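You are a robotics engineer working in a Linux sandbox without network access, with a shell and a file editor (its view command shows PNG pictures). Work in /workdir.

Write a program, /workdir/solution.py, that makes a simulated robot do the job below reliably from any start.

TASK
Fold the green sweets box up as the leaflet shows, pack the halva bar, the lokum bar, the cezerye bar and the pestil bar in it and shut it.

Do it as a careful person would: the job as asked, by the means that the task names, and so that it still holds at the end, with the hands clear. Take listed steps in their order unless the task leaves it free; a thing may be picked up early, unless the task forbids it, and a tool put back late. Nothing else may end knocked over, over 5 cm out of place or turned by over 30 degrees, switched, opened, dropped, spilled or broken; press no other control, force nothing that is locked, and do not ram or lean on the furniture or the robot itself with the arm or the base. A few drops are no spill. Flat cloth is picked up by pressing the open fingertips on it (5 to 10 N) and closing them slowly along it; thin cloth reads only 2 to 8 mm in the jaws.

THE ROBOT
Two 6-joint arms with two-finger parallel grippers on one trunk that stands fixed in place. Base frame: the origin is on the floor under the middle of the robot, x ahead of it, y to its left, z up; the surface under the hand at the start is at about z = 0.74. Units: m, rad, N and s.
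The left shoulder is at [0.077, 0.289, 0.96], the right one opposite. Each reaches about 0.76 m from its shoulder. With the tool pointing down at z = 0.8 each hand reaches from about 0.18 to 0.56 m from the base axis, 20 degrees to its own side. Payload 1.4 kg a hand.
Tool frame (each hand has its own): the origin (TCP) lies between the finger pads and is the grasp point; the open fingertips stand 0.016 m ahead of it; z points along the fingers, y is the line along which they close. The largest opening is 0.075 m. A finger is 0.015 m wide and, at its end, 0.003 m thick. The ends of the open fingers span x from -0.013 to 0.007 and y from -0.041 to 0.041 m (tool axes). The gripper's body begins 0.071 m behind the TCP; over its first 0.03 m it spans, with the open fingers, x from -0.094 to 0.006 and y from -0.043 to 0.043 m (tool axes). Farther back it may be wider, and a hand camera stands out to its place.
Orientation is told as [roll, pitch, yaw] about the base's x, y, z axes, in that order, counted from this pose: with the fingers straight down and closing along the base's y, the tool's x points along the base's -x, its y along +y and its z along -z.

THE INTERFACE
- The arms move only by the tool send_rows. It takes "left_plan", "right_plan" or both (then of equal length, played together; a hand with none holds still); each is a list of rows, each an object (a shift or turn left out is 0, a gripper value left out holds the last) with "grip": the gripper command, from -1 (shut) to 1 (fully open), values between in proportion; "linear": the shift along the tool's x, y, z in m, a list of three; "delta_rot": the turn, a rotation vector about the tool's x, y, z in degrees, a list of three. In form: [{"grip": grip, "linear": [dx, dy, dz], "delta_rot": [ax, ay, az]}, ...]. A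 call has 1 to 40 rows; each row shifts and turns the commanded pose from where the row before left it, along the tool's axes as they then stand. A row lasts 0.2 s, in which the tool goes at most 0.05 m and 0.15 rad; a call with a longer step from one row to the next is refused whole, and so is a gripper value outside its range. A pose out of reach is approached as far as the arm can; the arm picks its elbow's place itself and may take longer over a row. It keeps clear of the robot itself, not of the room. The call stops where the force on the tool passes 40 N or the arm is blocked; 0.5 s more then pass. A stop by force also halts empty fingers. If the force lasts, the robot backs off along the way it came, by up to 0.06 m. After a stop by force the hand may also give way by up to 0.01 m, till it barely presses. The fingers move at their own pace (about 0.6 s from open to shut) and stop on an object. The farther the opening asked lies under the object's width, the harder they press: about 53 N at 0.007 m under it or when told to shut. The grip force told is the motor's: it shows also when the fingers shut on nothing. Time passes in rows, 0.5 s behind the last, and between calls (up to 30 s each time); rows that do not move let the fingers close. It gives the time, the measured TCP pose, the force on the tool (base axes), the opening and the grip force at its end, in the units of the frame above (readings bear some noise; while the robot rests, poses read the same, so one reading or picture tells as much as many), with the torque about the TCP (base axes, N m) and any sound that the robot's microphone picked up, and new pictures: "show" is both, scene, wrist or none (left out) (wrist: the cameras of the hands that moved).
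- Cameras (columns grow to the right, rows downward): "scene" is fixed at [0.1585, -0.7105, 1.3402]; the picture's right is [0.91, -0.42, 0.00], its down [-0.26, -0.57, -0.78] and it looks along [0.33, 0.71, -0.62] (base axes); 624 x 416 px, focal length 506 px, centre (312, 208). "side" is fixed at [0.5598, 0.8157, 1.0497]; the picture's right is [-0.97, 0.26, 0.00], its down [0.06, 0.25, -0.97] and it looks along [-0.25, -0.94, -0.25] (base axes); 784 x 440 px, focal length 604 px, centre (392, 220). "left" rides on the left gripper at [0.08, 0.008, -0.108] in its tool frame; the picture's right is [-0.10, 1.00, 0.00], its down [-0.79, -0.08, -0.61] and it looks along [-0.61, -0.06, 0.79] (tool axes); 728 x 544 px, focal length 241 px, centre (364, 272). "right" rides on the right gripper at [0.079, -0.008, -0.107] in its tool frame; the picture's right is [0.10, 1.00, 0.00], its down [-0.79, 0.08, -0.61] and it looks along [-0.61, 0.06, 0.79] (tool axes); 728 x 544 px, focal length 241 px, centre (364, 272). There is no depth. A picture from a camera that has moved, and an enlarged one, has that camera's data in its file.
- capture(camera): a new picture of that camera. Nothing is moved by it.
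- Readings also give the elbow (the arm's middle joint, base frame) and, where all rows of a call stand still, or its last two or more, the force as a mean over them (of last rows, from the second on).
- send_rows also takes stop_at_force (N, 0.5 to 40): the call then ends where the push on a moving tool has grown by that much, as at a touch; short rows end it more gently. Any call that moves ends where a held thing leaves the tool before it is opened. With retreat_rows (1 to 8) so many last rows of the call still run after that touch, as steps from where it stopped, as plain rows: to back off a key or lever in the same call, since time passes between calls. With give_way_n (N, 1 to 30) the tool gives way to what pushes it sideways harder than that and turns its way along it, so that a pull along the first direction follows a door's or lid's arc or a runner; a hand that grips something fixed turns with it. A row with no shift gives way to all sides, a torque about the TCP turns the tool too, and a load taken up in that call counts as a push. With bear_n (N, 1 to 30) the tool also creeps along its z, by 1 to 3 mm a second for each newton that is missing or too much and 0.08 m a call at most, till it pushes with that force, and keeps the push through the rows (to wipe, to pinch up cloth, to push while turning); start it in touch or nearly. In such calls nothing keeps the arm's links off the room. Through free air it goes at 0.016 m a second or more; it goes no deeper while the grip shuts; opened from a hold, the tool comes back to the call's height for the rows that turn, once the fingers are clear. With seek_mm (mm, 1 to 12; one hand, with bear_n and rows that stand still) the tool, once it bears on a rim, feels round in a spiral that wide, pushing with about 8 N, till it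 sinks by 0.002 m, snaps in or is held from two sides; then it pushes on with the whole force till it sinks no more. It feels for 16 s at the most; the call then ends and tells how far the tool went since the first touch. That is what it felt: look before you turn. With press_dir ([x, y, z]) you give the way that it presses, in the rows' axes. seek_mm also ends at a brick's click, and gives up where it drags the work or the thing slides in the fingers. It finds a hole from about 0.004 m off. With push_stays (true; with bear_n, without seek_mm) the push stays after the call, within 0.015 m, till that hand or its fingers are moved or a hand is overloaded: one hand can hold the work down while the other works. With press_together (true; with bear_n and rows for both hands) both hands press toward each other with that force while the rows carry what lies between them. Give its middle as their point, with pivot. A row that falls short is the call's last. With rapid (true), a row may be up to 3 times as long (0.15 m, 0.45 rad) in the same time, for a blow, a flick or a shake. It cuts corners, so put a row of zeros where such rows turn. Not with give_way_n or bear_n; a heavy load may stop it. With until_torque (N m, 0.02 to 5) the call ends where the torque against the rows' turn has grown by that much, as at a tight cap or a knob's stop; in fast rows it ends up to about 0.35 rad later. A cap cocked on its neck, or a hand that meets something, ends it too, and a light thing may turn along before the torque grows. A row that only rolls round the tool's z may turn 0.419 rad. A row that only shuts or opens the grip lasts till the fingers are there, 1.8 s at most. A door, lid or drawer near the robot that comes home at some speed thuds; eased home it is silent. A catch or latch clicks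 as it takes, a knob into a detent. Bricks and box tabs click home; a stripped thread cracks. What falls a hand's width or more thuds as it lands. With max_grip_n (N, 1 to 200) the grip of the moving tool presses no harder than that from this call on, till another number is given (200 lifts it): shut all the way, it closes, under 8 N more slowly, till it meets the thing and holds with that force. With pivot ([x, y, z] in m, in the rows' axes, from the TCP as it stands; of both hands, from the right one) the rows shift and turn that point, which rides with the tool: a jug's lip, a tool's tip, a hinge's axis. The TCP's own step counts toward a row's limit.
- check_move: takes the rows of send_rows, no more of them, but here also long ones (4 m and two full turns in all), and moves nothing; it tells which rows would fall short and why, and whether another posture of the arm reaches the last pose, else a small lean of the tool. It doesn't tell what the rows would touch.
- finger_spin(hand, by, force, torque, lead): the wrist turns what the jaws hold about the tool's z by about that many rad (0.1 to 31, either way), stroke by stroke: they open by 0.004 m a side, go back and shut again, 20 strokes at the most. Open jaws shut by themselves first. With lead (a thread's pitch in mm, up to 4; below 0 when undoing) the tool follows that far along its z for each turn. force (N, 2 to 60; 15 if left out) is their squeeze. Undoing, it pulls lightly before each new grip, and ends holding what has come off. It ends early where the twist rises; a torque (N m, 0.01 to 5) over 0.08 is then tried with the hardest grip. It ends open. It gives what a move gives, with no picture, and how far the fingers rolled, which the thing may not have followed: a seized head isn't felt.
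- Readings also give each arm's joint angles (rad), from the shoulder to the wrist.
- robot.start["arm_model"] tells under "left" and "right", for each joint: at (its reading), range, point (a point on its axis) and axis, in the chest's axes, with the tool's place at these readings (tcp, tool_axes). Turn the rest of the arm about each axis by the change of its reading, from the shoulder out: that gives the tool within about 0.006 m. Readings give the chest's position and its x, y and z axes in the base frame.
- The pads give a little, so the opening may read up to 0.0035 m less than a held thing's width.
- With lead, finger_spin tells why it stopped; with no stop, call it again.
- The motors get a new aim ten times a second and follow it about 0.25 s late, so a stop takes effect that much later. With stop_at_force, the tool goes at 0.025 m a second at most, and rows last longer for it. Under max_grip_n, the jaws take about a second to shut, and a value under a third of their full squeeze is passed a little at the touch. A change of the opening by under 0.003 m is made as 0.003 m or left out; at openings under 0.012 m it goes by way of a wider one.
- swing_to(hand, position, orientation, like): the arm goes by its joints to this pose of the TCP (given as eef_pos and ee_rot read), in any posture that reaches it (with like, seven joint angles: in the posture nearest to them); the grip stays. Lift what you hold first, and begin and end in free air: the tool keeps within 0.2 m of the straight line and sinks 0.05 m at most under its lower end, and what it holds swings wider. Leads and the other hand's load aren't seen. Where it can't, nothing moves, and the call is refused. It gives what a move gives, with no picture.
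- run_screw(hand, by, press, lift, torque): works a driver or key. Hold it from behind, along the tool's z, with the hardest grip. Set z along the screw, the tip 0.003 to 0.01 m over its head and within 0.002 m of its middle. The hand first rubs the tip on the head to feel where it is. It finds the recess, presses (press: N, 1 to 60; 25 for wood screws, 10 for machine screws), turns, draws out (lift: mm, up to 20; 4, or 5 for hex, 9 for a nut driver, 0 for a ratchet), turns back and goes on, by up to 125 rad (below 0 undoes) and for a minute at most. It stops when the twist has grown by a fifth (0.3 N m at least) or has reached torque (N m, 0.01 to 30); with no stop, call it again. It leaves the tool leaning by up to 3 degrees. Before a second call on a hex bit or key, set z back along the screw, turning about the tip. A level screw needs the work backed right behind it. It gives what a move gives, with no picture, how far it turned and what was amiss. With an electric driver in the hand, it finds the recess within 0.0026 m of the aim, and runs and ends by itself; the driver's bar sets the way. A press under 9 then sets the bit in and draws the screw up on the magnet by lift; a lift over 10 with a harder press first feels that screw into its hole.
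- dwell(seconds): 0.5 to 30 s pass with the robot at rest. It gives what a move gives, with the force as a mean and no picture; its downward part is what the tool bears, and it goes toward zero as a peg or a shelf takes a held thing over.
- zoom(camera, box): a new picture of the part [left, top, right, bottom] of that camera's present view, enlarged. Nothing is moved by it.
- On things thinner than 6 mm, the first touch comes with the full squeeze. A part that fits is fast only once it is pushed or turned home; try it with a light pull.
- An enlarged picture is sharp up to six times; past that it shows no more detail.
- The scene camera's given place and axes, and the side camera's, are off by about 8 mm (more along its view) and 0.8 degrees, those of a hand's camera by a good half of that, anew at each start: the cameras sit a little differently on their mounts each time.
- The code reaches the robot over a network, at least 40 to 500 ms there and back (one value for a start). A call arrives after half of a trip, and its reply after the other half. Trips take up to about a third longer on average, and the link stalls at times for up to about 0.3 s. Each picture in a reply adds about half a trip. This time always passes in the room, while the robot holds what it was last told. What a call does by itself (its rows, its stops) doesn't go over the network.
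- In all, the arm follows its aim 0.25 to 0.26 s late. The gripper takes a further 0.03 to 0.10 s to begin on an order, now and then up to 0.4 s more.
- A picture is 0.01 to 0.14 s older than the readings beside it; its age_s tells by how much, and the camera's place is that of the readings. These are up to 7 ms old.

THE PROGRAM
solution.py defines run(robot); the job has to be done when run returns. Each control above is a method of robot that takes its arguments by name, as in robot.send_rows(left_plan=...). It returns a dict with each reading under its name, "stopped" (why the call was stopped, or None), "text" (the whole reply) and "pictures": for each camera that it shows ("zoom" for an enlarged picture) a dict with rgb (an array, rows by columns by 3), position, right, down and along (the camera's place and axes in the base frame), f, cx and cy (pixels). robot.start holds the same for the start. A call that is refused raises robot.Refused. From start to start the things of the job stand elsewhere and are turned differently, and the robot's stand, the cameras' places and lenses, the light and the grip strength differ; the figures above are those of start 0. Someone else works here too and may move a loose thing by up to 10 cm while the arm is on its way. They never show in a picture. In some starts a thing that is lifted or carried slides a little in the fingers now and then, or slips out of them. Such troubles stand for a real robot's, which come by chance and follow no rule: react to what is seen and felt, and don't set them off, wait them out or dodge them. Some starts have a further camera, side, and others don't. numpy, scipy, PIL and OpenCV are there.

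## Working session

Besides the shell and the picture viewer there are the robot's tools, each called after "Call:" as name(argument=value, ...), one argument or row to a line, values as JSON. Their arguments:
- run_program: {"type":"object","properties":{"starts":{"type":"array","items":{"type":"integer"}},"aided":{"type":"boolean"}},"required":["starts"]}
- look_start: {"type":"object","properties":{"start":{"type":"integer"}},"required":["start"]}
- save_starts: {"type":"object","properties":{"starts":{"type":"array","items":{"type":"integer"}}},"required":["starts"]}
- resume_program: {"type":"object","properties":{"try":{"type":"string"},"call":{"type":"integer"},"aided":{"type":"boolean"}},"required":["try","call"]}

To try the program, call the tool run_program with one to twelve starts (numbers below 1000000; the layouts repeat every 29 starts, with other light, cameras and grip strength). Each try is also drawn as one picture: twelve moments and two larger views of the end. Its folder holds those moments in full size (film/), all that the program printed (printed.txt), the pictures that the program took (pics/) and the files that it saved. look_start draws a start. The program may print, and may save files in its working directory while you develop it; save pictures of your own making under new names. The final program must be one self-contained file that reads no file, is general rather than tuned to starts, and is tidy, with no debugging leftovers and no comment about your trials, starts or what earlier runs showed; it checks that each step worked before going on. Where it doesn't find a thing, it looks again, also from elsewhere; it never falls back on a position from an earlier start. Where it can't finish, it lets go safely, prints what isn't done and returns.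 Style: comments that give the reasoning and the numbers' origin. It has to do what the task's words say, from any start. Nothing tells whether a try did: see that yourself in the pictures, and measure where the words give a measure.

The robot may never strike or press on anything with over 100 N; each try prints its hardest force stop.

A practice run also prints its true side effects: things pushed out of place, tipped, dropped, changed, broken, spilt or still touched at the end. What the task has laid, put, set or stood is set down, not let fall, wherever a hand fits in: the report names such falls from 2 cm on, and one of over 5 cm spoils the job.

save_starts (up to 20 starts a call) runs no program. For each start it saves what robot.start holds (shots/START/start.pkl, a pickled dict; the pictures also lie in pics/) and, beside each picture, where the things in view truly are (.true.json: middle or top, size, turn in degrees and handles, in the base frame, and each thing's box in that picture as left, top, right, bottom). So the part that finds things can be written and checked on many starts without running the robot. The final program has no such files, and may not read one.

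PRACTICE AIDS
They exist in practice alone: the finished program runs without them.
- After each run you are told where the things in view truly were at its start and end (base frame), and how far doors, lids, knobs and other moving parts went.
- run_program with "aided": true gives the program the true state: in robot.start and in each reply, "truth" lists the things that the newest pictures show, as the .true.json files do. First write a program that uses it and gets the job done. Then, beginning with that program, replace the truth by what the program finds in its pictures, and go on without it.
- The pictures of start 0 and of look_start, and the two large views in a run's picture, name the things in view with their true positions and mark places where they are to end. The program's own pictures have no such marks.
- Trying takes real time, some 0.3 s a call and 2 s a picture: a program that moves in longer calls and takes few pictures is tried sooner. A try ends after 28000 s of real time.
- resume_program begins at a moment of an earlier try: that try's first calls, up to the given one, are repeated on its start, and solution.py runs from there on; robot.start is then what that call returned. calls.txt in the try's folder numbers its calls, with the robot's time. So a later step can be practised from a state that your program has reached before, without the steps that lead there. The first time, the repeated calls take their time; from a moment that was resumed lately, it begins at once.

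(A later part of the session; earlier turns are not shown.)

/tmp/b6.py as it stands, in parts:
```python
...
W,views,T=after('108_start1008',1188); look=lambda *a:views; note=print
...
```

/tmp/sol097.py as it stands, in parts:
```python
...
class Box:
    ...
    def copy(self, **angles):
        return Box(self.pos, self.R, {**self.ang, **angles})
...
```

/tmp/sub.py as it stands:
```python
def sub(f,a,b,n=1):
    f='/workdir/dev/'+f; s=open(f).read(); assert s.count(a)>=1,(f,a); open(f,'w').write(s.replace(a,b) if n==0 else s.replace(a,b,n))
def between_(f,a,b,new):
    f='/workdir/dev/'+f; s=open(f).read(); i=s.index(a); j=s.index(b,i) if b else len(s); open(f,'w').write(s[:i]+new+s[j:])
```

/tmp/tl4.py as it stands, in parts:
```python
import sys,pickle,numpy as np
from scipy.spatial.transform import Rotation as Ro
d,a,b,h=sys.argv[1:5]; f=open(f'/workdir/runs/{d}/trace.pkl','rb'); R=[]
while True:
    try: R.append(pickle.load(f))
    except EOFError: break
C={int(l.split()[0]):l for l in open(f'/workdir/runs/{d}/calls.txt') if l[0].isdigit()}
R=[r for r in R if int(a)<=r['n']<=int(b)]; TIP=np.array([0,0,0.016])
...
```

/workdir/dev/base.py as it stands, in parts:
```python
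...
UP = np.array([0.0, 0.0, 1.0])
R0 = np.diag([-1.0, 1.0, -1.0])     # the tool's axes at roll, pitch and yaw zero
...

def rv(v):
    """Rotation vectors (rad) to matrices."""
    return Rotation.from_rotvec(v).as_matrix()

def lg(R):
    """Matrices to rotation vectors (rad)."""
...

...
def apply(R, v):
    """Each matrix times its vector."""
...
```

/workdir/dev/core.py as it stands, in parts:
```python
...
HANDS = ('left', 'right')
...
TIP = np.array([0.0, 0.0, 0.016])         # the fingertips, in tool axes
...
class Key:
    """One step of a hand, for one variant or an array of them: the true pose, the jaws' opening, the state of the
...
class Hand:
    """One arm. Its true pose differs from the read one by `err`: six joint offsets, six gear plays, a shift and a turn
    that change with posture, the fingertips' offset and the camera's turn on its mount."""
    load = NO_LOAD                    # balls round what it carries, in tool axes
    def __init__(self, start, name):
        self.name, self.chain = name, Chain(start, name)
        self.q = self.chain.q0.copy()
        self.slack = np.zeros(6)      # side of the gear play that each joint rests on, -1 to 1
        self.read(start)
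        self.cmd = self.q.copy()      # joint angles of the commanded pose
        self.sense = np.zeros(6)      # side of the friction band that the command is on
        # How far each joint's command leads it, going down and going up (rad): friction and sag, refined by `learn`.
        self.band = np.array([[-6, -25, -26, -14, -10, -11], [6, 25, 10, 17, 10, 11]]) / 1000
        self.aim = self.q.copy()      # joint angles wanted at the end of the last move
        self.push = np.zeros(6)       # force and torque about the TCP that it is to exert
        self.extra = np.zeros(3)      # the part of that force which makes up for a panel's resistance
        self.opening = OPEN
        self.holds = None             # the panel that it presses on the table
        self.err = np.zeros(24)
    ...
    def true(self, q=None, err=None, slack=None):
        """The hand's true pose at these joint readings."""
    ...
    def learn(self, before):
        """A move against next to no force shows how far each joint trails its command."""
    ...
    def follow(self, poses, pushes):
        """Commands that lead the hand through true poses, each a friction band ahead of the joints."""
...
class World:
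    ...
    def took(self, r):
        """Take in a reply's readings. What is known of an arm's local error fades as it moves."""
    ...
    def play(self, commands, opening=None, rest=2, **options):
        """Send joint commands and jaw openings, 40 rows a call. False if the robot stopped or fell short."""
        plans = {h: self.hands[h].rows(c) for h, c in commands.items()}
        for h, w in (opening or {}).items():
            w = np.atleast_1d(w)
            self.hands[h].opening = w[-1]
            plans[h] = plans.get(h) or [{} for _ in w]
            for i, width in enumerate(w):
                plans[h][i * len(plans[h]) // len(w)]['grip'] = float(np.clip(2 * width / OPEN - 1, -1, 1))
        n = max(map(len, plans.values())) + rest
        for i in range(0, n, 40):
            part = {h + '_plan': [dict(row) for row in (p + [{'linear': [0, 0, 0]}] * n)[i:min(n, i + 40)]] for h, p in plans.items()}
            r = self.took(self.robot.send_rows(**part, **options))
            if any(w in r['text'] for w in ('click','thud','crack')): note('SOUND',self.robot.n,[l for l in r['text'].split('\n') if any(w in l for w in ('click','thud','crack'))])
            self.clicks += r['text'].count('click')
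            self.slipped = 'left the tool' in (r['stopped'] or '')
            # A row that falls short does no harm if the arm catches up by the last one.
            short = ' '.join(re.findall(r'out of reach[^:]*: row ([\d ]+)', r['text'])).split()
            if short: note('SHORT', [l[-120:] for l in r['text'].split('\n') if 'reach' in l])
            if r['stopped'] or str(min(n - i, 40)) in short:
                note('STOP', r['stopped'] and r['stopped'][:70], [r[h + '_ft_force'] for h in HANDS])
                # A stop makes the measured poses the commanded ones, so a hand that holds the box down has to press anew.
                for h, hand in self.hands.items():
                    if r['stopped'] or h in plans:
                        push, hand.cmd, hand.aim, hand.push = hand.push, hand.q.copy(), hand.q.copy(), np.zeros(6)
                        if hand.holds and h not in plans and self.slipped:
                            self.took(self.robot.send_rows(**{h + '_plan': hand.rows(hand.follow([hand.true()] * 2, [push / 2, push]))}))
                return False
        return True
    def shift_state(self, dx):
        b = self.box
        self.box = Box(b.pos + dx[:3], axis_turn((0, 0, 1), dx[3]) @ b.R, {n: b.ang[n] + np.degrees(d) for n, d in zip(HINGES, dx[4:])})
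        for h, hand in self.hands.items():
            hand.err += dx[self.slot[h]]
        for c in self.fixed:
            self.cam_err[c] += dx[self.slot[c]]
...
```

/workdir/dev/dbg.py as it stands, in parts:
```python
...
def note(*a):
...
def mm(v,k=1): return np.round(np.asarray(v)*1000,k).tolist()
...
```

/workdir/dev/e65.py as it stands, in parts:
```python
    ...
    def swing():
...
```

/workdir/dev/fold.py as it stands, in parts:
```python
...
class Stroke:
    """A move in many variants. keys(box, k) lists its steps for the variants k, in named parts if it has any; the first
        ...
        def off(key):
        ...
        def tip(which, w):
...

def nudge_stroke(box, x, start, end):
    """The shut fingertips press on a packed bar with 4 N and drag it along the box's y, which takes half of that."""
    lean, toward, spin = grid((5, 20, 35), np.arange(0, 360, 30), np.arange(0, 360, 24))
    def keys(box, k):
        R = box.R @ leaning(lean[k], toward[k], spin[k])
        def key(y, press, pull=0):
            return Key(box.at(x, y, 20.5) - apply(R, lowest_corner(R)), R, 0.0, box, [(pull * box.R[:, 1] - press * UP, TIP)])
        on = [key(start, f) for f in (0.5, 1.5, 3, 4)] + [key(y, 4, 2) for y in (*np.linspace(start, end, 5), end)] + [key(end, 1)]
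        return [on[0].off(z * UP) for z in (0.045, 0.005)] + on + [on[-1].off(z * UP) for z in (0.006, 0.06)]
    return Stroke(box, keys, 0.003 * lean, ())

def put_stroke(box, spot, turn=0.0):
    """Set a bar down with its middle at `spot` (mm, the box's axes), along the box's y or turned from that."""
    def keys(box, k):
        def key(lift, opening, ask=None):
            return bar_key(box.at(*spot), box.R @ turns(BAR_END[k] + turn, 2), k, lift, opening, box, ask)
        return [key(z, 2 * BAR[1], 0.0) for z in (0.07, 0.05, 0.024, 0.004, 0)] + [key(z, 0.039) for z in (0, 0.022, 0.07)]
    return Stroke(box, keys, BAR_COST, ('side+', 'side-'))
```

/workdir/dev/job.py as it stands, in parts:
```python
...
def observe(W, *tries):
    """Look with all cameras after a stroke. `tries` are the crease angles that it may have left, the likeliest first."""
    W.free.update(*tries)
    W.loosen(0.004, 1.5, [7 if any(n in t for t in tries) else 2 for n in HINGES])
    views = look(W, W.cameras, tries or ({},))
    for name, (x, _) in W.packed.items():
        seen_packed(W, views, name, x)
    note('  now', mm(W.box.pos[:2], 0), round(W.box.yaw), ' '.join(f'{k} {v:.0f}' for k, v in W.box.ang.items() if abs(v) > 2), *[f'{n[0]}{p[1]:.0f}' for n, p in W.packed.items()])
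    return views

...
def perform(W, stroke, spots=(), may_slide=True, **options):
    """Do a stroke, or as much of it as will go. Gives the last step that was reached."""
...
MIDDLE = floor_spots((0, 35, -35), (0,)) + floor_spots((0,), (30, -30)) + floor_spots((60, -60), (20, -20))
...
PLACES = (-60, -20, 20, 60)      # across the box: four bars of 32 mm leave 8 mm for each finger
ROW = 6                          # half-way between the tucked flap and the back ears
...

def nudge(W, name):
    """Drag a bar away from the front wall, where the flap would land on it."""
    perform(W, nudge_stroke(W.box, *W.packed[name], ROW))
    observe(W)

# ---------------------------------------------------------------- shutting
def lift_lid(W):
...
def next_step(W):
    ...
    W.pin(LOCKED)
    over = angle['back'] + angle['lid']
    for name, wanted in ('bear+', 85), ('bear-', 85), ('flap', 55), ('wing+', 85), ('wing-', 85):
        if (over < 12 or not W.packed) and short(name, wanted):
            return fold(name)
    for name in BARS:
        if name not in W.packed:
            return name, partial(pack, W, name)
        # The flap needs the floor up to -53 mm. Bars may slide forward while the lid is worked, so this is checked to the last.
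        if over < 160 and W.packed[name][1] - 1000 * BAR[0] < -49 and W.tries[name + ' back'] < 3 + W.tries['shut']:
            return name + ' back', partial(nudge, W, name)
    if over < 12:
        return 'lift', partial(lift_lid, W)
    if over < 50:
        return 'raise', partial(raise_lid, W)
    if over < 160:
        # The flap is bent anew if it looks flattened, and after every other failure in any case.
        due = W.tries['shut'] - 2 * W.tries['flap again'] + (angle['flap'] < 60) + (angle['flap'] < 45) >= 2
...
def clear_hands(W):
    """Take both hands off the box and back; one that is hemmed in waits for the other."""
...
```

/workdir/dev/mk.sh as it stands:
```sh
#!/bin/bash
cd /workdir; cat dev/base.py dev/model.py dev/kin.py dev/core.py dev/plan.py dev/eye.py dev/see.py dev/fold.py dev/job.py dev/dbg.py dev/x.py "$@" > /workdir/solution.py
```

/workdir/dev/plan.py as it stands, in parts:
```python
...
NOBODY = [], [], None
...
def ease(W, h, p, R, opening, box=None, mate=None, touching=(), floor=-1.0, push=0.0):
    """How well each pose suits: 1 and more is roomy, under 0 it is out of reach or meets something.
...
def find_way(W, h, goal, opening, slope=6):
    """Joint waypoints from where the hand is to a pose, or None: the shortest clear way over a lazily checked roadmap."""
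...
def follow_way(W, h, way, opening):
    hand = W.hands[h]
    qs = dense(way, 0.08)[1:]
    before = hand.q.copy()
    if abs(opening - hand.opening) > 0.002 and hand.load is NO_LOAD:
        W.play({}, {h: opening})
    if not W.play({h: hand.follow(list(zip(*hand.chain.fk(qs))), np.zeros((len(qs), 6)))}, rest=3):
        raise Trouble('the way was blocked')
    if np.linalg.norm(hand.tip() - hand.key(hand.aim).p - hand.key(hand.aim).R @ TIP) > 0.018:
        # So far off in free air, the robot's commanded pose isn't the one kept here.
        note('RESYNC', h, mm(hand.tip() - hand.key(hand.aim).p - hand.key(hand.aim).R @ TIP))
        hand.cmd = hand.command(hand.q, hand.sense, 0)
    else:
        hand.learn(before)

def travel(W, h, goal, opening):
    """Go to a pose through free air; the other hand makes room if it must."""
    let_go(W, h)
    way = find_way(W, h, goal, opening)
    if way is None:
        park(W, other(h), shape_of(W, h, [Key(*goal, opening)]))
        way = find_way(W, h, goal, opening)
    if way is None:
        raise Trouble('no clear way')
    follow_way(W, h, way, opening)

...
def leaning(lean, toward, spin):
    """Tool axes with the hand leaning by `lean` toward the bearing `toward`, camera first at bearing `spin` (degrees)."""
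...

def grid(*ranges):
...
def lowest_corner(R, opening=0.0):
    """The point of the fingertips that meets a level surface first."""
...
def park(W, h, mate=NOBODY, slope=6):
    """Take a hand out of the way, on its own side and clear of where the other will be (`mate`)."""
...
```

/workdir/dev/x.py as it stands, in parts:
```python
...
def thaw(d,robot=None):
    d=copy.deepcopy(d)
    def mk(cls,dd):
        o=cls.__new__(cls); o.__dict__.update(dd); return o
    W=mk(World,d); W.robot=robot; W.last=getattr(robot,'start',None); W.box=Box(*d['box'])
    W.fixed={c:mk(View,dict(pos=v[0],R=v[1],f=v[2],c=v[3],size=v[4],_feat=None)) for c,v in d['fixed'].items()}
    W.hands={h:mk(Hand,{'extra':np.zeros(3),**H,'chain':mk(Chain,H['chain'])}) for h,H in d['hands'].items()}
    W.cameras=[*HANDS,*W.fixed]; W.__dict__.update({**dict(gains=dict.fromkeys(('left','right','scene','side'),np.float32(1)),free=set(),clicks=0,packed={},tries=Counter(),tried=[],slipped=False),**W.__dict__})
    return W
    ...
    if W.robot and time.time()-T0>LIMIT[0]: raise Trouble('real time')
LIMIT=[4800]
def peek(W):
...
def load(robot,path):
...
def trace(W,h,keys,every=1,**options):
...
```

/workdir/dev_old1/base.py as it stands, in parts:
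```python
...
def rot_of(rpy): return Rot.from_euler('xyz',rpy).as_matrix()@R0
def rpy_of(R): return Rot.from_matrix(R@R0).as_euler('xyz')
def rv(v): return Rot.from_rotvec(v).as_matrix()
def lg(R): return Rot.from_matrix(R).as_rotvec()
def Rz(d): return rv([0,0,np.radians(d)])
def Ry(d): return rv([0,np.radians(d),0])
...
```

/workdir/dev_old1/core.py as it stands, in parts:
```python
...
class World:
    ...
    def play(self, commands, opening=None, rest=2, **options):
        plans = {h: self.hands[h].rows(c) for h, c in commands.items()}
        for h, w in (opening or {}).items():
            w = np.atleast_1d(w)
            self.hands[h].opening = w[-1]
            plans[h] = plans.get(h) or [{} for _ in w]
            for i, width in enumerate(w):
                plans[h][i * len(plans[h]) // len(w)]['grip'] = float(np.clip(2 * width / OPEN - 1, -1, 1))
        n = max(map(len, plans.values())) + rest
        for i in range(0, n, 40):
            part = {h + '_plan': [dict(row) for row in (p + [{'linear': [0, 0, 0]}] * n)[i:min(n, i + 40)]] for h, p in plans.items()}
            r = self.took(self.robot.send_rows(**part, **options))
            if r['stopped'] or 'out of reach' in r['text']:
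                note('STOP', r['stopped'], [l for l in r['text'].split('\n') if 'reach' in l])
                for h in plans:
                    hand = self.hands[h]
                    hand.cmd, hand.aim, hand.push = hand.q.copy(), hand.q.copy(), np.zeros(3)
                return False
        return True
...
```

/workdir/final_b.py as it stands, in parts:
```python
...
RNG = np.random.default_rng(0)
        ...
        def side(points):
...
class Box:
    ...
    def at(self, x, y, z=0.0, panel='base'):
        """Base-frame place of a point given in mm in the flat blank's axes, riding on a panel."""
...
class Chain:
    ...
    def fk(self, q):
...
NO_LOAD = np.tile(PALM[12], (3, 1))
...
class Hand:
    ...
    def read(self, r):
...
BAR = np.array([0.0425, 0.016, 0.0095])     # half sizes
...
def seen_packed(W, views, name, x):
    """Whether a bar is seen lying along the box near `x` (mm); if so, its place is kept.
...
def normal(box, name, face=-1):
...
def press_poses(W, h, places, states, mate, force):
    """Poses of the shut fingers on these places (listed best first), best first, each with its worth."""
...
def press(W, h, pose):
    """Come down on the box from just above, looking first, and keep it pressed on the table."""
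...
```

```bash
cd /workdir && python3 - <<'EOF'
import pickle,glob,re,numpy as np
np.set_printoptions(suppress=True,linewidth=200)
for d in sorted(glob.glob('runs/109_start*')):
    steps={int(m[2]):m[1] for m in re.finditer(r'STEP (.*) call (\d+)',open(d+'/log.txt').read())}
    prev={};out=[];last=None
    for f in sorted(glob.glob(d+'/state_*.pkl')):
        D,n=pickle.load(open(f,'rb'))
        for h in 'left','right':
            m=D['hands'][h]['band'].mean(0)*1000-[0,0,-8,1.5,0,0]
            big=np.abs(m).max()>14
            if big and not prev.get(h): out.append(f"{h[0]} after '{last}' @{n} {np.round(m).astype(int).tolist()}")
            prev[h]=big
        last=steps.get(n)
    print(d[-4:],len(out),' | '.join(out[:4]))
EOF
grep -n "STOP\|SHORT\|out of reach" runs/109_start1033/log.txt | head | cut -c1-220
```

```text
1031 3 l after 'flap edge #1' @805 [-5, 12, -3, -19, -1, -10] | r after 'wing- #1' @1123 [-4, -5, 1, -15, 1, -2] | l after 'halva #2' @1204 [-12, 20, -16, 8, 0, -3]
1032 4 l after 'flap edge #1' @710 [-3, -11, 8, -14, -5, -2] | l after 'wing+ #1' @823 [-13, -19, 13, -24, -7, -16] | r after 'pestil #1' @1168 [-3, 19, 22, -12, -4, -8] | r after 'pestil #4' @1268 [0, 2, 14, -6, 0, -4]
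1033 4 r after 'side- upright #1' @453 [-2, -4, 14, -7, -5, 0] | r after 'roll #1' @603 [1, -3, -6, -26, 7, 4] | l after 'flap edge #1' @707 [-9, 2, -6, 6, -21, -4] | r after 'shut #4' @1926 [-2, -9, 17, -13, 0, 2]
1034 6 r after 'bear+ #1' @341 [4, -3, 16, -9, -1, 1] | l after 'front #1' @472 [3, -11, 17, -8, 1, 5] | l after 'flap #1' @631 [-2, -5, 2, -9, -17, 1] | l after 'lokum #1' @968 [-9, -2, 8, -10, -15, 1]
1035 4 r after 'side- #1' @211 [1, -10, 15, -9, -2, 0] | l after 'wing- #1' @890 [-3, -6, 14, -13, -2, 0] | l after 'shut #1' @1257 [-1, -3, 15, -7, -6, -2] | r after 'shut #1' @1257 [-5, 8, 9, -17, -8, -4]
1036 4 r after 'front #1' @590 [2, -5, 10, -15, -6, 4] | l after 'seat #1' @704 [-2, -14, 9, -5, -6, -1] | l after 'wing+ #2' @902 [2, 4, 0, 0, -15, -2] | l after 'cezerye #1' @1101 [-5, -7, 5, 1, -15, -7]
1037 5 r after 'flap edge #1' @621 [-1, -6, 5, -16, -8, -3] | l after 'halva #1' @914 [-1, -7, 1, 18, -2, 1] | l after 'cezerye #2' @1024 [-1, -3, -4, 15, -3, 2] | l after 'cezerye #4' @1073 [-2, -2, -5, 14, -4, 0]
1038 3 r after 'flap edge #1' @572 [-6, -10, 4, -17, -1, -4] | r after 'wing+ #1' @734 [-4, -10, 7, -17, 5, -5] | r after 'wing- #1' @834 [-1, -16, 4, -6, -5, -3]
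1039 5 r after 'roll #1' @564 [3, -8, -1, -21, -13, 1] | l after 'flap #1' @702 [-4, -3, 5, -4, -16, -1] | l after 'wing+ #1' @811 [-2, -5, 3, -9, -15, -1] | l after 'wing- #2' @934 [-8, -5, 1, -3, -14, -3]
1040 5 l after 'side+ edge #1' @99 [0, -6, 15, -3, -1, 2] | r after 'side+ #2' @233 [-4, -15, -5, -7, -1, -1] | l after 'flap #1' @746 [1, -3, 8, -15, -4, 0] | l after 'halva #1' @1059 [-9, 8, -6, -3, -19, 11]
1041 4 l after 'bear+ #1' @386 [-5, -9, 20, -7, -3, -3] | r after 'flap edge #1' @632 [-3, 9, 0, -7, -14, -4] | l after 'flap edge #2' @646 [-2, 3, 3, -2, -16, 4] | l after 'cezerye #1' @1004 [0, -17, 10, -4, -15, -1]
1042 4 l after 'inner edge #1' @457 [5, 1, -14, 16, 2, 2] | l after 'wing+ edge #1' @686 [-3, -6, 5, 2, -15, -2] | l after 'wing- #2' @870 [-2, -1, 0, 4, -15, 2] | l after 'cezerye #1' @978 [-8, -8, -10, 9, -14, -3]
106:STOP stopped in row 2 (right hand): the held thing left the tool; the comma [[0.4, 1.7, 2.8], [0.6, 1.2, 1.7]]
107:STOP stopped in row 3 (right hand): the held thing left the tool; the comma [[1.2, 0.9, 1.8], [1.1, 2.5, 2.4]]
108:STOP stopped in row 3 (right hand): the held thing left the tool; the comma [[-0.3, 0.6, 1.6], [0.3, 1.6, 1.0]]
109:STOP stopped in row 3 (right hand): the held thing left the tool; the comma [[0.4, 1.1, 1.7], [0.0, -0.4, 0.3]]
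118:TROUBLE out of reach
131:STOP stopped in row 2 (right hand): the held thing left the tool; the comma [[0.0, 0.7, 2.5], [-1.1, -0.6, 0.7]]
132:STOP stopped in row 2 (right hand): the held thing left the tool; the comma [[1.0, 2.1, 4.1], [-1.2, -0.6, 5.4]]
250:STOP stopped in row 1 (left hand): the held thing left the tool; the comman [[0.1, 0.5, -1.2], [-2.1, -0.6, -1.0]]
389:out of reach right [ 0.485 -0.092  0.859] -0.076
390:out of reach right [ 0.485 -0.092  0.859] -0.075
```

```bash
cd /workdir && sed -n 180,200p runs/109_start1031/log.txt | cut -c1-220; python3 - <<'EOF'
import pickle,numpy as np
f=open('/workdir/runs/109_start1031/trace.pkl','rb'); R=[]
while True:
    try: R.append(pickle.load(f))
    except EOFError: break
print([(r['n'],int(r['hands']['left']['force'][2]),int(r['hands']['right']['force'][2])) for r in R if 720<=r['n']<=792])
EOF
python3 /tmp/tl4.py 109_start1031 778 794 left; sed -n 786,792p runs/109_start1031/calls.txt; cat runs/109_start*/log.txt | grep -c SHORT;  cat runs/109_start*/log.txt | grep -c STOP; cat runs/109_start*/log.txt | grep SHORT | cut -c1-200 | head -20
```

```text
SLIDE -9 [ -0.03   -0.027 -51.416]
READY left 98 1.12
look 701 l 154/200 off [-5.0, 12.0, 1.0] 2 top 7/2 inner 33/40
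look 717 lrss 784/979 off [-2.0, 15.0, 0.0] 1 top 5/1 inner 36/40
  now [447.0, 24.0] -31 front 50 top 5 inner 36 side+ 82 fear+ 90 bear+ 87 side- 87 fear- 96 bear- 90
READY right 34 0.84
look 725 l 129/158 off [-3.0, 14.0, 1.0] 1 top 6/1 inner 35/40
  SEARCH same 0.63 0.72
look 728 r 151/241 off [-1.0, 14.0, 1.0] 1 top 6/1 inner 34/40
STOP stopped in row 2 (right hand): the held thing left the tool; the comma [[-1.2, 1.4, 2.3], [-2.2, -1.1, 3.1]]
STOP stopped in row 2 (right hand): the held thing left the tool; the comma [[-1.6, 2.0, 3.9], [-1.2, -1.3, 1.7]]
STOP stopped in row 3 (right hand): the held thing left the tool; the comma [[-2.0, 1.5, 3.0], [0.1, -0.8, 1.2]]
   pinch 8.4
   lean 8.8
SOUND 771 ['heard: click, click']
   press 17.8
   rise 69.9
   leave 69.9
CLICKS 2
look 783 lrss 794/1054 off [-2.0, 14.0, 1.0] 2 fear+ 83/90 fear- 83/90
  now [456.0, 25.0] -30 front 91 top 91 inner 87 side+ 91 fear+ 83 bear+ 87 side- 87 fear- 83 bear- 90
[(721, -2, 1), (722, -3, 2), (723, -2, 2), (724, 2, 2), (726, 3, 3), (727, 15, 2), (729, 15, 1), (730, 16, 2), (731, 16, -5), (732, 16, -3), (733, 15, 1), (734, 15, 1), (735, 16, 1), (736, 16, 1), (737, 15, 2), (738, 16, 2), (739, 16, 3), (740, 16, 2), (741, 15, 3), (742, 15, 4), (743, 15, 5), (744, 16, 7), (745, 16, 5), (746, 16, 5), (747, 15, 6), (748, 15, 8), (749, 15, 11), (750, 2, 3), (751, 17, 1), (752, 3, 1), (753, 17, 0), (754, 3, 1), (755, 2, 0), (756, 1, 5), (757, 0, 0), (758, 1, 0), (759, 1, 0), (760, 1, 0), (761, 2, 4), (762, 1, 2), (763, 0, 1), (764, 1, 2), (765, 1, 4), (766, 1, 12), (767, 0, 18), (768, 1, 21), (769, 0, 27), (770, 0, 31), (771, 0, 30), (772, 0, 33), (773, 2, 37), (774, 2, 21), (775, 2, 1), (776, 1, 0), (777, 0, 9), (778, 1, -2), (779, 1, -2), (780, 1, -2), (781, 2, -1), (782, 2, 0), (787, -4, 0), (788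, -1, -1), (789, 0, 0), (790, -2, 0), (792, 2, 0)]
778 1105.5 R 471,68,748 lag -1,0,-1 0d w0 | box 458,11
779 1106.9 R 471,68,748 lag -1,0,-1 0d w0 | box 458,11
780 1108.0 R 471,68,748 lag -1,0,-1 0d w0 | box 458,11
781 1109.4 R 471,68,748 lag -1,0,-1 0d w0 | box 458,11
782 1111.0 R 471,68,748 lag -1,0,-1 0d w0 | box 458,11
787 1115.4 R 492,68,825 lag -22,5,-66 11d w0 | box 458,11
788 1116.6 R 482,70,824 lag -15,9,-60 11d w0 | box 458,11
789 1118.3 R 479,71,823 lag -13,8,-59 11d w75 | box 458,11
790 1122.1 R 613,225,813 lag -30,5,-48 12d w75 | box 458,11
792 1124.2 R 568,233,750 lag 14,-1,4 2d w75 | box 459,12
793 1125.2 R 570,233,748 lag 13,-1,1 2d w75 | box 459,12
794 1126.2 R 570,234,748 lag 12,-1,0 2d w75 | box 459,12
786 1111.7 s capture
787 1115.4 s send_rows
788 1116.6 s send_rows
789 1118.3 s send_rows
790 1122.1 s send_rows
791 1122.2 s capture
792 1124.2 s send_rows
16
33
SHORT ['reach, approached as far as the arm can: row 1 (row 1: the arm would meet the other arm; short by 0.003 m and 0.017 rad)']
SHORT ['reach, approached as far as the arm can: row 1 (row 1: the arm would meet the other arm; short by 0.004 m and 0.017 rad)']
SHORT ['reach, approached as far as the arm can: row 1 (row 1: the arm would meet the other arm; short by 0.003 m and 0.017 rad)']
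SHORT ['reach, approached as far as the arm can: row 1 (row 1: the arm would meet the other arm; short by 0.008 m and 0.035 rad)']
SHORT ['reach, approached as far as the arm can: row 2 (row 2: the arm would meet the other arm; short by 0.004 m and 0.017 rad)']
SHORT ['reach, approached as far as the arm can: row 2 (row 2: the arm would meet the other arm; short by 0.009 m and 0.035 rad)']
SHORT ['reach, approached as far as the arm can: row 2 (row 2: the arm would meet the other arm; short by 0.006 m and 0.017 rad)']
SHORT ["ached as far as the arm can: row 1 (row 1: the arm can't take that pose from this posture; short by 0.0 m and 0.052 rad)"]
SHORT ["each, approached as far as the arm can: row 1 (row 1: the arm would meet the robot's body; short by 0.004 m and 0.0 rad)"]
SHORT ["h, approached as far as the arm can: row 14 (row 14: the arm would meet the robot's body; short by 0.01 m and 0.087 rad)"]
SHORT ["ch, approached as far as the arm can: row 1 (row 1: the arm would meet the robot's body; short by 0.006 m and 0.017 rad)"]
SHORT ["ch, approached as far as the arm can: row 2 (row 2: the arm would meet the robot's body; short by 0.006 m and 0.017 rad)"]
SHORT ['ach, approached as far as the arm can: row 13 (row 13: the arm would meet the other arm; short by 0.023 m and 0.035 rad)']
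SHORT ["each, approached as far as the arm can: row 2 (row 2: the arm would meet the robot's body; short by 0.005 m and 0.0 rad)"]
SHORT ["ached as far as the arm can: row 1 (row 1: the arm can't take that pose from this posture; short by 0.0 m and 0.052 rad)"]
SHORT ['reach, approached as far as the arm can: row 1 (row 1: the arm would meet the other arm; short by 0.011 m and 0.035 rad)']
```

```bash
cd /workdir && cp -r dev dev_old_0105 && cat > /tmp/p9.py <<'EOF'
exec(open('/tmp/sub.py').read())
sub('core.py','''    load = NO_LOAD                    # balls round what it carries, in tool axes
''','''    load = NO_LOAD                    # balls round what it carries, in tool axes
    adrift = False                    # whether the robot's commanded pose may differ from the one kept here
''')
between_('core.py','''                # A stop makes the measured poses the commanded ones''','''    def shift_state''','''                self.halted(HANDS if r['stopped'] else plans, plans)
                return False
        return True
    def halted(self, hands, moved):
        """A stop makes about the measured poses the commanded ones, so a hand that holds the box down has to press anew."""
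        holders = {hand: hand.push for h, hand in self.hands.items() if hand.holds and h not in moved and self.slipped}
        for hand in map(self.hands.get, hands):
            hand.cmd, hand.aim, hand.push, hand.adrift = hand.q.copy(), hand.q.copy(), np.zeros(6), True
        for hand, push in holders.items():
            for _ in range(3):
                if self.play({hand.name: hand.follow([hand.true()] * 2, [push / 2, push])}, rest=0) or not self.slipped:
                    break
            self.slipped = True
    def realign(self, h):
        """Bring a hand in free air to its aim by a swing. That sets the commanded pose outright, while rows only shift it."""
        hand = self.hands[h]
        command, = hand.follow([hand.true(hand.aim)], np.zeros((1, 6)))
        p, R = hand.chain.fk(command)
        try:
            r = self.took(self.robot.swing_to(hand=h, position=p.tolist(), orientation=rpy_of(R).tolist(), like=np.insert(command, 2, 0).tolist()))
        except self.robot.Refused as why:
            note('REFUSED', why)
            return
        hand.cmd, hand.adrift, self.slipped = command, False, 'left the tool' in (r['stopped'] or '')
        if r['stopped']:
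            note('STOP swing', r['stopped'])
            self.halted(HANDS, [h])
        self.play({h: []})
''')
sub('core.py','''            if short: note('SHORT',''','''            for h in plans:
                self.hands[h].adrift |= bool(short)
            if short: note('SHORT',''')
sub('base.py','''def rv(v):''','''def rpy_of(R):
    return Rotation.from_matrix(R @ R0).as_euler('xyz')

def rv(v):''')
between_('plan.py','''    if np.linalg.norm(hand.tip() - hand.key(hand.aim).p''','''def travel''','''    # In free air a hand comes within about 5 mm and 1 degree of its aim, if the command kept here is the robot's.
    (p, R), (p_aim, R_aim) = hand.true(), hand.true(hand.aim)
    if hand.adrift or np.linalg.norm(p - p_aim) > 0.012 or np.linalg.norm(lg(R @ R_aim.T)) > np.radians(2.5):
        note('RESYNC', h, hand.adrift, mm(p - p_aim, 0), round(np.degrees(np.linalg.norm(lg(R @ R_aim.T))), 1))
        W.realign(h)
        note('  after', mm(hand.true()[0] - p_aim, 0), round(np.degrees(np.linalg.norm(lg(hand.true()[1] @ R_aim.T))), 1))
    else:
        hand.learn(before)

''')
between_('fold.py','def nudge_stroke','def put_stroke','''def nudge_stroke(box, start, end):
    """The shut fingertips press on a packed bar with 4 N and drag it over the box's floor, which takes half of that."""
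    lean, toward, spin = grid((5, 20, 35), np.arange(0, 360, 30), np.arange(0, 360, 24))
    way = (end - start) / np.linalg.norm(end - start)
    def keys(box, k):
        R = box.R @ leaning(lean[k], toward[k], spin[k])
        def key(spot, press, pull=0):
            return Key(box.at(*spot, 20.5) - apply(R, lowest_corner(R)), R, 0.0, box, [(pull * box.R[:, :2] @ way - press * UP, TIP)])
        on = [key(start, f) for f in (0.5, 1.5, 3, 4)] + [key(spot, 4, 2) for spot in (*np.linspace(start, end, 5), end)] + [key(end, 1)]
        return [on[0].off(z * UP) for z in (0.045, 0.005)] + on + [on[-1].off(z * UP) for z in (0.006, 0.06)]
    return Stroke(box, keys, 0.003 * lean, ())

''')
between_('job.py','def nudge(W','# ---------------------------------------------------------------- shutting','''def in_the_way(place):
    """Whether the flap or a wing would land on a packed bar. They need the floor up to -53 mm and from 88 mm to each side."""
    return place[1] - 1000 * BAR[0] < -49 or abs(place[0]) + 1000 * BAR[1] > 87

def nudge(W, name):
    """Drag a bar away from the walls."""
    place = W.packed[name]
    perform(W, nudge_stroke(W.box, place, np.array([np.clip(place[0], PLACES[0], PLACES[-1]), ROW])))
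    observe(W)

''')
sub('job.py','''        # The flap needs the floor up to -53 mm. Bars may slide forward while the lid is worked, so this is checked to the last.
        if over < 160 and W.packed[name][1] - 1000 * BAR[0] < -49 and''','''        # Bars may slide while the lid is worked, so this is checked to the last.
        if over < 160 and in_the_way(W.packed[name]) and''')
sub('job.py','''    for name, (x, _) in W.packed.items():
        seen_packed(W, views, name, x)
''','''    # Under a lid that is nearly over, too little of the bars shows to tell their places.
    if W.box.ang['back'] + W.box.ang['lid'] < 135:
        for name, (x, _) in W.packed.items():
            seen_packed(W, views, name, x)
''')
EOF
cat /tmp/sub.py; python3 /tmp/p9.py; diff -r dev_old_0105 dev | head -150; cat /tmp/b6.py; grep -n "l-20" runs/109_start10{33,42}/log.txt | cut -c1-220; cat dev/build.py
```

```text
def sub(f,a,b,n=1):
    f='/workdir/dev/'+f; s=open(f).read(); assert s.count(a)>=1,(f,a); open(f,'w').write(s.replace(a,b) if n==0 else s.replace(a,b,n))
def between_(f,a,b,new):
    f='/workdir/dev/'+f; s=open(f).read(); i=s.index(a); j=s.index(b,i) if b else len(s); open(f,'w').write(s[:i]+new+s[j:])
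diff -r dev_old_0105/base.py dev/base.py
34a35,37
> def rpy_of(R):
>     return Rotation.from_matrix(R @ R0).as_euler('xyz')
> 
diff -r dev_old_0105/core.py dev/core.py
53a54
>     adrift = False                    # whether the robot's commanded pose may differ from the one kept here
236a238,239
>             for h in plans:
>                 self.hands[h].adrift |= bool(short)
240,245c243
<                 # A stop makes the measured poses the commanded ones, so a hand that holds the box down has to press anew.
<                 for h, hand in self.hands.items():
<                     if r['stopped'] or h in plans:
<                         push, hand.cmd, hand.aim, hand.push = hand.push, hand.q.copy(), hand.q.copy(), np.zeros(6)
<                         if hand.holds and h not in plans and self.slipped:
<                             self.took(self.robot.send_rows(**{h + '_plan': hand.rows(hand.follow([hand.true()] * 2, [push / 2, push]))}))
---
>                 self.halted(HANDS if r['stopped'] else plans, plans)
247a246,270
>     def halted(self, hands, moved):
>         """A stop makes about the measured poses the commanded ones, so a hand that holds the box down has to press anew."""
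>         holders = {hand: hand.push for h, hand in self.hands.items() if hand.holds and h not in moved and self.slipped}
>         for hand in map(self.hands.get, hands):
>             hand.cmd, hand.aim, hand.push, hand.adrift = hand.q.copy(), hand.q.copy(), np.zeros(6), True
>         for hand, push in holders.items():
>             for _ in range(3):
>                 if self.play({hand.name: hand.follow([hand.true()] * 2, [push / 2, push])}, rest=0) or not self.slipped:
>                     break
>             self.slipped = True
>     def realign(self, h):
>         """Bring a hand in free air to its aim by a swing. That sets the commanded pose outright, while rows only shift it."""
>         hand = self.hands[h]
>         command, = hand.follow([hand.true(hand.aim)], np.zeros((1, 6)))
>         p, R = hand.chain.fk(command)
>         try:
>             r = self.took(self.robot.swing_to(hand=h, position=p.tolist(), orientation=rpy_of(R).tolist(), like=np.insert(command, 2, 0).tolist()))
>         except self.robot.Refused as why:
>             note('REFUSED', why)
>             return
>         hand.cmd, hand.adrift, self.slipped = command, False, 'left the tool' in (r['stopped'] or '')
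>         if r['stopped']:
>             note('STOP swing', r['stopped'])
>             self.halted(HANDS, [h])
>         self.play({h: []})
diff -r dev_old_0105/fold.py dev/fold.py
567,568c567,568
< def nudge_stroke(box, x, start, end):
<     """The shut fingertips press on a packed bar with 4 N and drag it along the box's y, which takes half of that."""
---
> def nudge_stroke(box, start, end):
>     """The shut fingertips press on a packed bar with 4 N and drag it over the box's floor, which takes half of that."""
569a570
>     way = (end - start) / np.linalg.norm(end - start)
572,574c573,575
<         def key(y, press, pull=0):
<             return Key(box.at(x, y, 20.5) - apply(R, lowest_corner(R)), R, 0.0, box, [(pull * box.R[:, 1] - press * UP, TIP)])
<         on = [key(start, f) for f in (0.5, 1.5, 3, 4)] + [key(y, 4, 2) for y in (*np.linspace(start, end, 5), end)] + [key(end, 1)]
---
>         def key(spot, press, pull=0):
>             return Key(box.at(*spot, 20.5) - apply(R, lowest_corner(R)), R, 0.0, box, [(pull * box.R[:, :2] @ way - press * UP, TIP)])
>         on = [key(start, f) for f in (0.5, 1.5, 3, 4)] + [key(spot, 4, 2) for spot in (*np.linspace(start, end, 5), end)] + [key(end, 1)]
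diff -r dev_old_0105/job.py dev/job.py
8,9c8,11
<     for name, (x, _) in W.packed.items():
<         seen_packed(W, views, name, x)
---
>     # Under a lid that is nearly over, too little of the bars shows to tell their places.
>     if W.box.ang['back'] + W.box.ang['lid'] < 135:
>         for name, (x, _) in W.packed.items():
>             seen_packed(W, views, name, x)
330a333,336
> def in_the_way(place):
>     """Whether the flap or a wing would land on a packed bar. They need the floor up to -53 mm and from 88 mm to each side."""
>     return place[1] - 1000 * BAR[0] < -49 or abs(place[0]) + 1000 * BAR[1] > 87
> 
332,333c338,340
<     """Drag a bar away from the front wall, where the flap would land on it."""
<     perform(W, nudge_stroke(W.box, *W.packed[name], ROW))
---
>     """Drag a bar away from the walls."""
>     place = W.packed[name]
>     perform(W, nudge_stroke(W.box, place, np.array([np.clip(place[0], PLACES[0], PLACES[-1]), ROW])))
491,492c498,499
<         # The flap needs the floor up to -53 mm. Bars may slide forward while the lid is worked, so this is checked to the last.
<         if over < 160 and W.packed[name][1] - 1000 * BAR[0] < -49 and W.tries[name + ' back'] < 3 + W.tries['shut']:
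---
>         # Bars may slide while the lid is worked, so this is checked to the last.
>         if over < 160 and in_the_way(W.packed[name]) and W.tries[name + ' back'] < 3 + W.tries['shut']:
diff -r dev_old_0105/plan.py dev/plan.py
134,137c134,139
<     if np.linalg.norm(hand.tip() - hand.key(hand.aim).p - hand.key(hand.aim).R @ TIP) > 0.018:
<         # So far off in free air, the robot's commanded pose isn't the one kept here.
<         note('RESYNC', h, mm(hand.tip() - hand.key(hand.aim).p - hand.key(hand.aim).R @ TIP))
<         hand.cmd = hand.command(hand.q, hand.sense, 0)
---
>     # In free air a hand comes within about 5 mm and 1 degree of its aim, if the command kept here is the robot's.
>     (p, R), (p_aim, R_aim) = hand.true(), hand.true(hand.aim)
>     if hand.adrift or np.linalg.norm(p - p_aim) > 0.012 or np.linalg.norm(lg(R @ R_aim.T)) > np.radians(2.5):
>         note('RESYNC', h, hand.adrift, mm(p - p_aim, 0), round(np.degrees(np.linalg.norm(lg(R @ R_aim.T))), 1))
>         W.realign(h)
>         note('  after', mm(hand.true()[0] - p_aim, 0), round(np.degrees(np.linalg.norm(lg(hand.true()[1] @ R_aim.T))), 1))
exec(open('/tmp/b1.py').read().split("if __name__")[0])
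W,views,T=after('108_start1008',1188); look=lambda *a:views; note=print
import time; t=time.time(); observe(W); print(W.packed,time.time()-t,next_step(W)[0])
del W.packed['halva']; check_bar(W,'halva',W.box.at(20,0),20); print(W.packed)
offline(W); look=lambda *a:views
nudge(W,'halva'); print(W.stat)
runs/109_start1033/log.txt:490:  now [469.0, 16.0] 19 front 89 top 90 inner 89 back 83 lid 66 flap 78 side+ 89 fear+ 90 bear+ 86 wing+ 93 side- 90 fear- 90 bear- 84 wing- 87 h-2 l-20 c8 p-8
runs/109_start1042/log.txt:255:  now [329.0, 64.0] -35 front 89 top 91 inner 89 back 92 lid 56 flap 78 side+ 90 fear+ 90 bear+ 92 wing+ 90 side- 90 fear- 90 bear- 90 wing- 93 h6 l-20 c12 p10
runs/109_start1042/log.txt:259:  now [333.0, 71.0] -30 front 89 top 91 inner 89 back 89 lid 82 flap 118 side+ 90 fear+ 90 bear+ 88 wing+ 90 side- 90 fear- 90 bear- 88 wing- 91 h6 l-20 c12 p10
runs/109_start1042/log.txt:264:  now [334.0, 72.0] -30 front 90 top 91 inner 89 back 89 lid 90 flap 91 side+ 90 fear+ 90 bear+ 87 wing+ 91 side- 90 fear- 90 bear- 87 wing- 91 h6 l-20 c12 p10
runs/109_start1042/log.txt:268:  now [334.0, 72.0] -30 front 90 top 91 inner 89 back 89 lid 90 flap 90 side+ 90 fear+ 90 bear+ 86 wing+ 91 side- 90 fear- 90 bear- 87 wing- 91 h6 l-20 c12 p10
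import re,ast,sys
src=''.join(open(f'/workdir/dev/{n}.py').read().rstrip('\n')+'\n\n' for n in 'base model kin core plan eye see fold job'.split())
src=src.replace('; peek(W)','')
src=src.replace("begun(W, name)","print(f'{W.last[\"t\"]:5.0f} s: {name}, try {W.tries[name]}')").replace("note('TROUBLE', trouble)","print(f'         {trouble}')")
L=[l for l in src.split('\n') if not re.match(r'\s*(if .*: )?(note|looked)\(',l)]
# blank lines as in PEP 8
tree=ast.parse('\n'.join(L)); want={}
def start(n):
    i=min([n.lineno]+[d.lineno for d in getattr(n,'decorator_list',[])])-1
    while L[i-1].lstrip().startswith('#'): i-=1
    return i
D=(ast.FunctionDef,ast.ClassDef)
def walk(node,top):
    body=getattr(node,'body',[])
    if isinstance(body,list):
        for a,b in zip(body,body[1:]):
            if isinstance(a,D) or isinstance(b,D):
                if top: want[start(b)]=2
                elif isinstance(node,ast.ClassDef): want[start(b)]=1
    for c in ast.iter_child_nodes(node): walk(c,False)
walk(tree,True)
out=[]
for i,l in enumerate(L):
    n=2 if l.startswith('# ------') else want.get(i)
    if n:
        while out and not out[-1].strip(): out.pop()
        out+=['']*n
    out.append(l.rstrip())
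src='\n'.join(out).rstrip()+'\n'
tree=ast.parse(src)
assert not re.search(r'\b(note|mm|peek|pickle|truth|open)\(',src)
# names that are defined but never used
names=[n.id for n in ast.walk(tree) if isinstance(n,ast.Name) and isinstance(n.ctx,ast.Load)]+[n.attr for n in ast.walk(tree) if isinstance(n,ast.Attribute) and isinstance(n.ctx,ast.Load)]
print('unused:',sorted({n.name for n in ast.walk(tree) if isinstance(n,D) and n.name not in names}|{n.id for n in ast.walk(tree) if isinstance(n,ast.Name) and n.id not in names}|{n.attr for n in ast.walk(tree) if isinstance(n,ast.Attribute) and n.attr not in names}))
for f in ast.walk(tree):
    if isinstance(f,ast.FunctionDef):
        used={n.id for n in ast.walk(f) if isinstance(n,ast.Name) and isinstance(n.ctx,ast.Load)}
        bad=({n.id for n in ast.walk(f) if isinstance(n,ast.Name)}|{a.arg for a in f.args.args})-used-{'_','self'}
        if bad: print('  in',f.name,bad)
open('/workdir/solution.py','w').write(src); print(len(src.split('\n')),'lines')
```

```bash
cd /workdir && cat > /tmp/p10.py <<'EOF'
exec(open('/tmp/sub.py').read())
sub('core.py','''        self.aim = self.q.copy()      # joint angles wanted''','''        self.sound_band = self.band.copy()      # the last such band that was borne out by a long free move
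        self.aim = self.q.copy()      # joint angles wanted''')
sub('core.py','''        hand = self.hands[h]
        command, = hand.follow(''','''        hand = self.hands[h]
        hand.band = hand.sound_band.copy()
        command, = hand.follow(''')
sub('plan.py','''    else:
        hand.learn(before)

def travel''','''    else:
        hand.learn(before)
        hand.sound_band = hand.band.copy()

def travel''')
sub('x.py',"{'extra':np.zeros(3),**H,","{'extra':np.zeros(3),'sound_band':H['band'].copy(),**H,")
sub('x.py',"LIMIT=[4800]","LIMIT=[4500]")
EOF
python3 /tmp/p10.py; python3 dev/build.py; dev/mk.sh dev/full.py; cat dev/off.py | head -50; timeout 300 python3 /tmp/b6.py 2>&1 | tail -8
cat > dev/e66.py <<'EOF'
def run2(robot):
    W=load(robot,'/workdir/runs/109_start1033/state_0012.pkl'); h='left'; H=W.hands[h]; G=W.hands['right']
    def rep(tag):
        k=H.key(H.aim); p,R=H.true()
        note(tag,'lag',mm(H.tip()-k.p-k.R@TIP,0),round(np.degrees(np.linalg.norm(lg(R@k.R.T))),1),'R force',np.round(G.force,1),mm(G.tip()),'t',W.last['t'],H.adrift,G.adrift,W.slipped,mm(H.width))
    poses=press_poses(W,'right',[W.box.at(*s) for s in MIDDLE],[W.box],NOBODY,14.0)
    park(W,'left')
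    travel(W,'right',(poses[0][1][0]+0.02*UP,poses[0][1][1]),0.0); press(W,'right',poses[0][1])
    W.took(W.robot.send_rows(left_plan=[{'linear':[0.015,0.01,-0.01],'delta_rot':[3,2,3]},{'linear':[0,0,0]}])); rep('spoilt')
    travel(W,h,(np.array([0.5,0.42,0.85]),leaning(25,200,240)),0.03); rep('way')
    # poses as near to the other hand and to the trunk as the planner allows
    for centre in G.tip()+[0,0.04,0.03],np.array([0.22,0.15,0.8]):
        p=centre+RNG.normal(0,0.03,(3000,3))*[1,1,0.1]; R=leaning(*(RNG.uniform(0,1,(3,3000))*[[50],[360],[360]]))
        e=ease(W,h,p,R,0.03)
        for k in np.flatnonzero((e>0.1)&(e<0.4))[:5]:
            way=find_way(W,h,(p[k],R[k]),0.03)
            if way is None: continue
            H.adrift=True
            try: follow_way(W,h,way,0.03)
            except Trouble as t: note(t)
            rep(f'near {e[k]:.2f}')
    # a stop, handled as if something had slipped
    r=W.took(W.robot.send_rows(left_plan=[{'linear':[0,0,-0.02]}]*2,stop_at_force=0.5)); note(r['stopped']); rep('stop')
    if r['stopped']:
        W.slipped=True; W.halted(HANDS,[h]); rep('halted')
    clear_hands(W); rep('end')
EOF
dev/mk.sh dev/e66.py
```

```text
unused: ['_', '__init__', 'run']
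2710 lines
import os,sys,pickle
os.makedirs('/tmp/off',exist_ok=True); _cwd=os.getcwd(); os.chdir('/tmp/off')
exec(''.join(open('/workdir/dev/'+f).read() for f in('base.py','model.py','kin.py','core.py','plan.py','eye.py','see.py','fold.py','job.py','dbg.py','x.py')))
os.chdir(_cwd)
class Fake:
    def __init__(s,n): s.start=pickle.load(open(f'/workdir/shots/{n}/start.pkl','rb'))
def why(W,h,s,touching=(),mate=None):
    """binding constraints for one key"""
    hand=W.hands[h]; out={}
    depth=np.r_[TIP[2]-hand_balls(s.opening)[:,2],[1]*(3+ARM_BALLS)]; margin=np.clip(0.003+0.1*depth,0,0.012)
    for told in (0,1):
        p,R=hand.told(s.p[None],s.R[None],s.push[None]) if told else (s.p[None],s.R[None])
        q,room,j=hand.chain.ik(p,R); out['room%d'%told]=float(((room+0.02)/0.05 if told else (room-0.03)/0.2)[0]),int(np.argmin(np.minimum(q-hand.chain.lo,hand.chain.hi-q)))
        c,r=arm_balls(p,R,j,s.opening)
        g=np.where(depth>0.02+told,c[...,2]-r-TABLE-CARD,1)[0]/margin; out['table%d'%told]=g.min(),g.argmin()
        for name,b in (TRUNK if told else {**TRUNK,**W.things,**panel_blocks(s.box or W.box)}).items():
            counts=depth>0.045 if name in touching else depth<1 if name==h else True
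            g=np.where(counts,block_gap(c,r,b)-(0.003 if told else -0.004*(name in TRUNK)),1)[0]/margin; out[name+str(told)]=g.min(),g.argmin()
    return ' '.join(f'{k}:{v[0]:.2f}#{v[1]}' for k,v in sorted(out.items(),key=lambda kv:kv[1][0])[:2])
def diag(W,st,n=3):
    keys=st.keys(W.box,np.arange(len(st.cost)))
    for h in HANDS:
        sc=np.array([ease(W,h,s.p,s.R,s.opening,s.box,NOBODY,st.touching,-9,s.push) for s in keys[::2]+keys[-1:]])
        for i in np.argsort(st.cost-sc.min(0))[:n]:
            j=sc[:,i].argmin(); s=(st.steps(W.box,i)[::2]+st.steps(W.box,i)[-1:])[j]
            print(h,i,round(sc[j,i],2),'cost',round(st.cost[i],2),'key',2*j,'z',s.R[:,2].round(2),'x',s.R[:,0].round(2),why(W,h,s,st.touching))

import json,glob
def shot_truth(n): return sum([json.load(open(f))['things'] for f in glob.glob(f'/workdir/shots/{n}/pics/000_*.true.json')],[])

def offline(W,verbose=True):
    """perfect tracking, no pictures; reports how near the commanded poses come"""
    g=globals(); W.stat=dict(calls=0,rows=0,looks=0,arm=9,trunk=9)
    def play(commands,opening=None,rest=2,**options):
        n=0
        for h,w in (opening or {}).items(): W.hands[h].opening=W.hands[h].width=np.atleast_1d(w)[-1]
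        for h in opening or {}:
            if options.get('max_grip_n')==16 and W.hands[h].width==0: W.hands[h].width=0.06
        for h,c in commands.items():
            H=W.hands[h]; n=max(n,len(H.rows(c))); H.q=H.aim.copy()
            P,Q=H.chain.fk(np.array(c)); a,r=arm_balls(P,Q,H.chain.ik(P,Q)[2],H.opening); m=shape_of(W,other(h))
            gap=ball_gap(a,r,m[1],m[2]); tr=min(block_gap(a,r,b).min() for k,b in TRUNK.items() if k!=h)
            if hasattr(W,'out') and (gap.min()<0.002 or tr<0.0): W.out.append(f'NEAR({h[0]},{mm(gap.min(),0)},{mm(tr,0)})')
            if verbose and (gap.min()<0.006 or tr<0.002): print('   NEAR',h,'row',gap.argmin(),'of',len(gap),mm(gap.min()),'trunk',mm(tr))
            W.stat['arm']=min(W.stat['arm'],gap.min()); W.stat['trunk']=min(W.stat['trunk'],tr)
        W.stat['calls']+=1; W.stat['rows']+=n+rest
        W.last={h+'_grip_force':0 for h in HANDS}; W.last['t']=0
        return True
    W.play=play; W.true=None
    def look(W,cams,*a,**k): W.stat['looks']+=len(cams)
  now [424.0, 124.0] 176 front 89 top 91 inner 89 back 46 lid 20 flap 71 side+ 89 fear+ 90 bear+ 89 wing+ 89 side- 90 fear- 90 bear- 90 wing- 95 h-18 l-14 c-4 p-18
{'halva': array([ 18.7479459, -18.       ]), 'lokum': array([-56.40972146, -14.        ]), 'cezerye': array([-26.14048685,  -4.        ]), 'pestil': array([ 59.63790624, -18.        ])} 0.37660694122314453 halva back
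  now [424.0, 124.0] 176 front 89 top 90 inner 89 back 46 lid 20 flap 71 side+ 90 fear+ 90 bear+ 89 wing+ 89 side- 90 fear- 90 bear- 90 wing- 95 l-14 c-4 p-18
{'lokum': array([-56.40972146, -14.        ]), 'cezerye': array([-26.14048685,  -4.        ]), 'pestil': array([ 59.63790624, -18.        ]), 'halva': array([ 20, -18])}
READY left 179 1.19
  now [424.0, 124.0] 176 front 89 top 90 inner 89 back 46 lid 20 flap 71 side+ 90 fear+ 90 bear+ 89 wing+ 89 side- 90 fear- 90 bear- 90 wing- 95 l-14 c-4 p-18 h-18
{'calls': 10, 'rows': 56, 'looks': 0, 'arm': np.float64(0.13168546689437904), 'trunk': np.float64(0.10030718211613708)}
```

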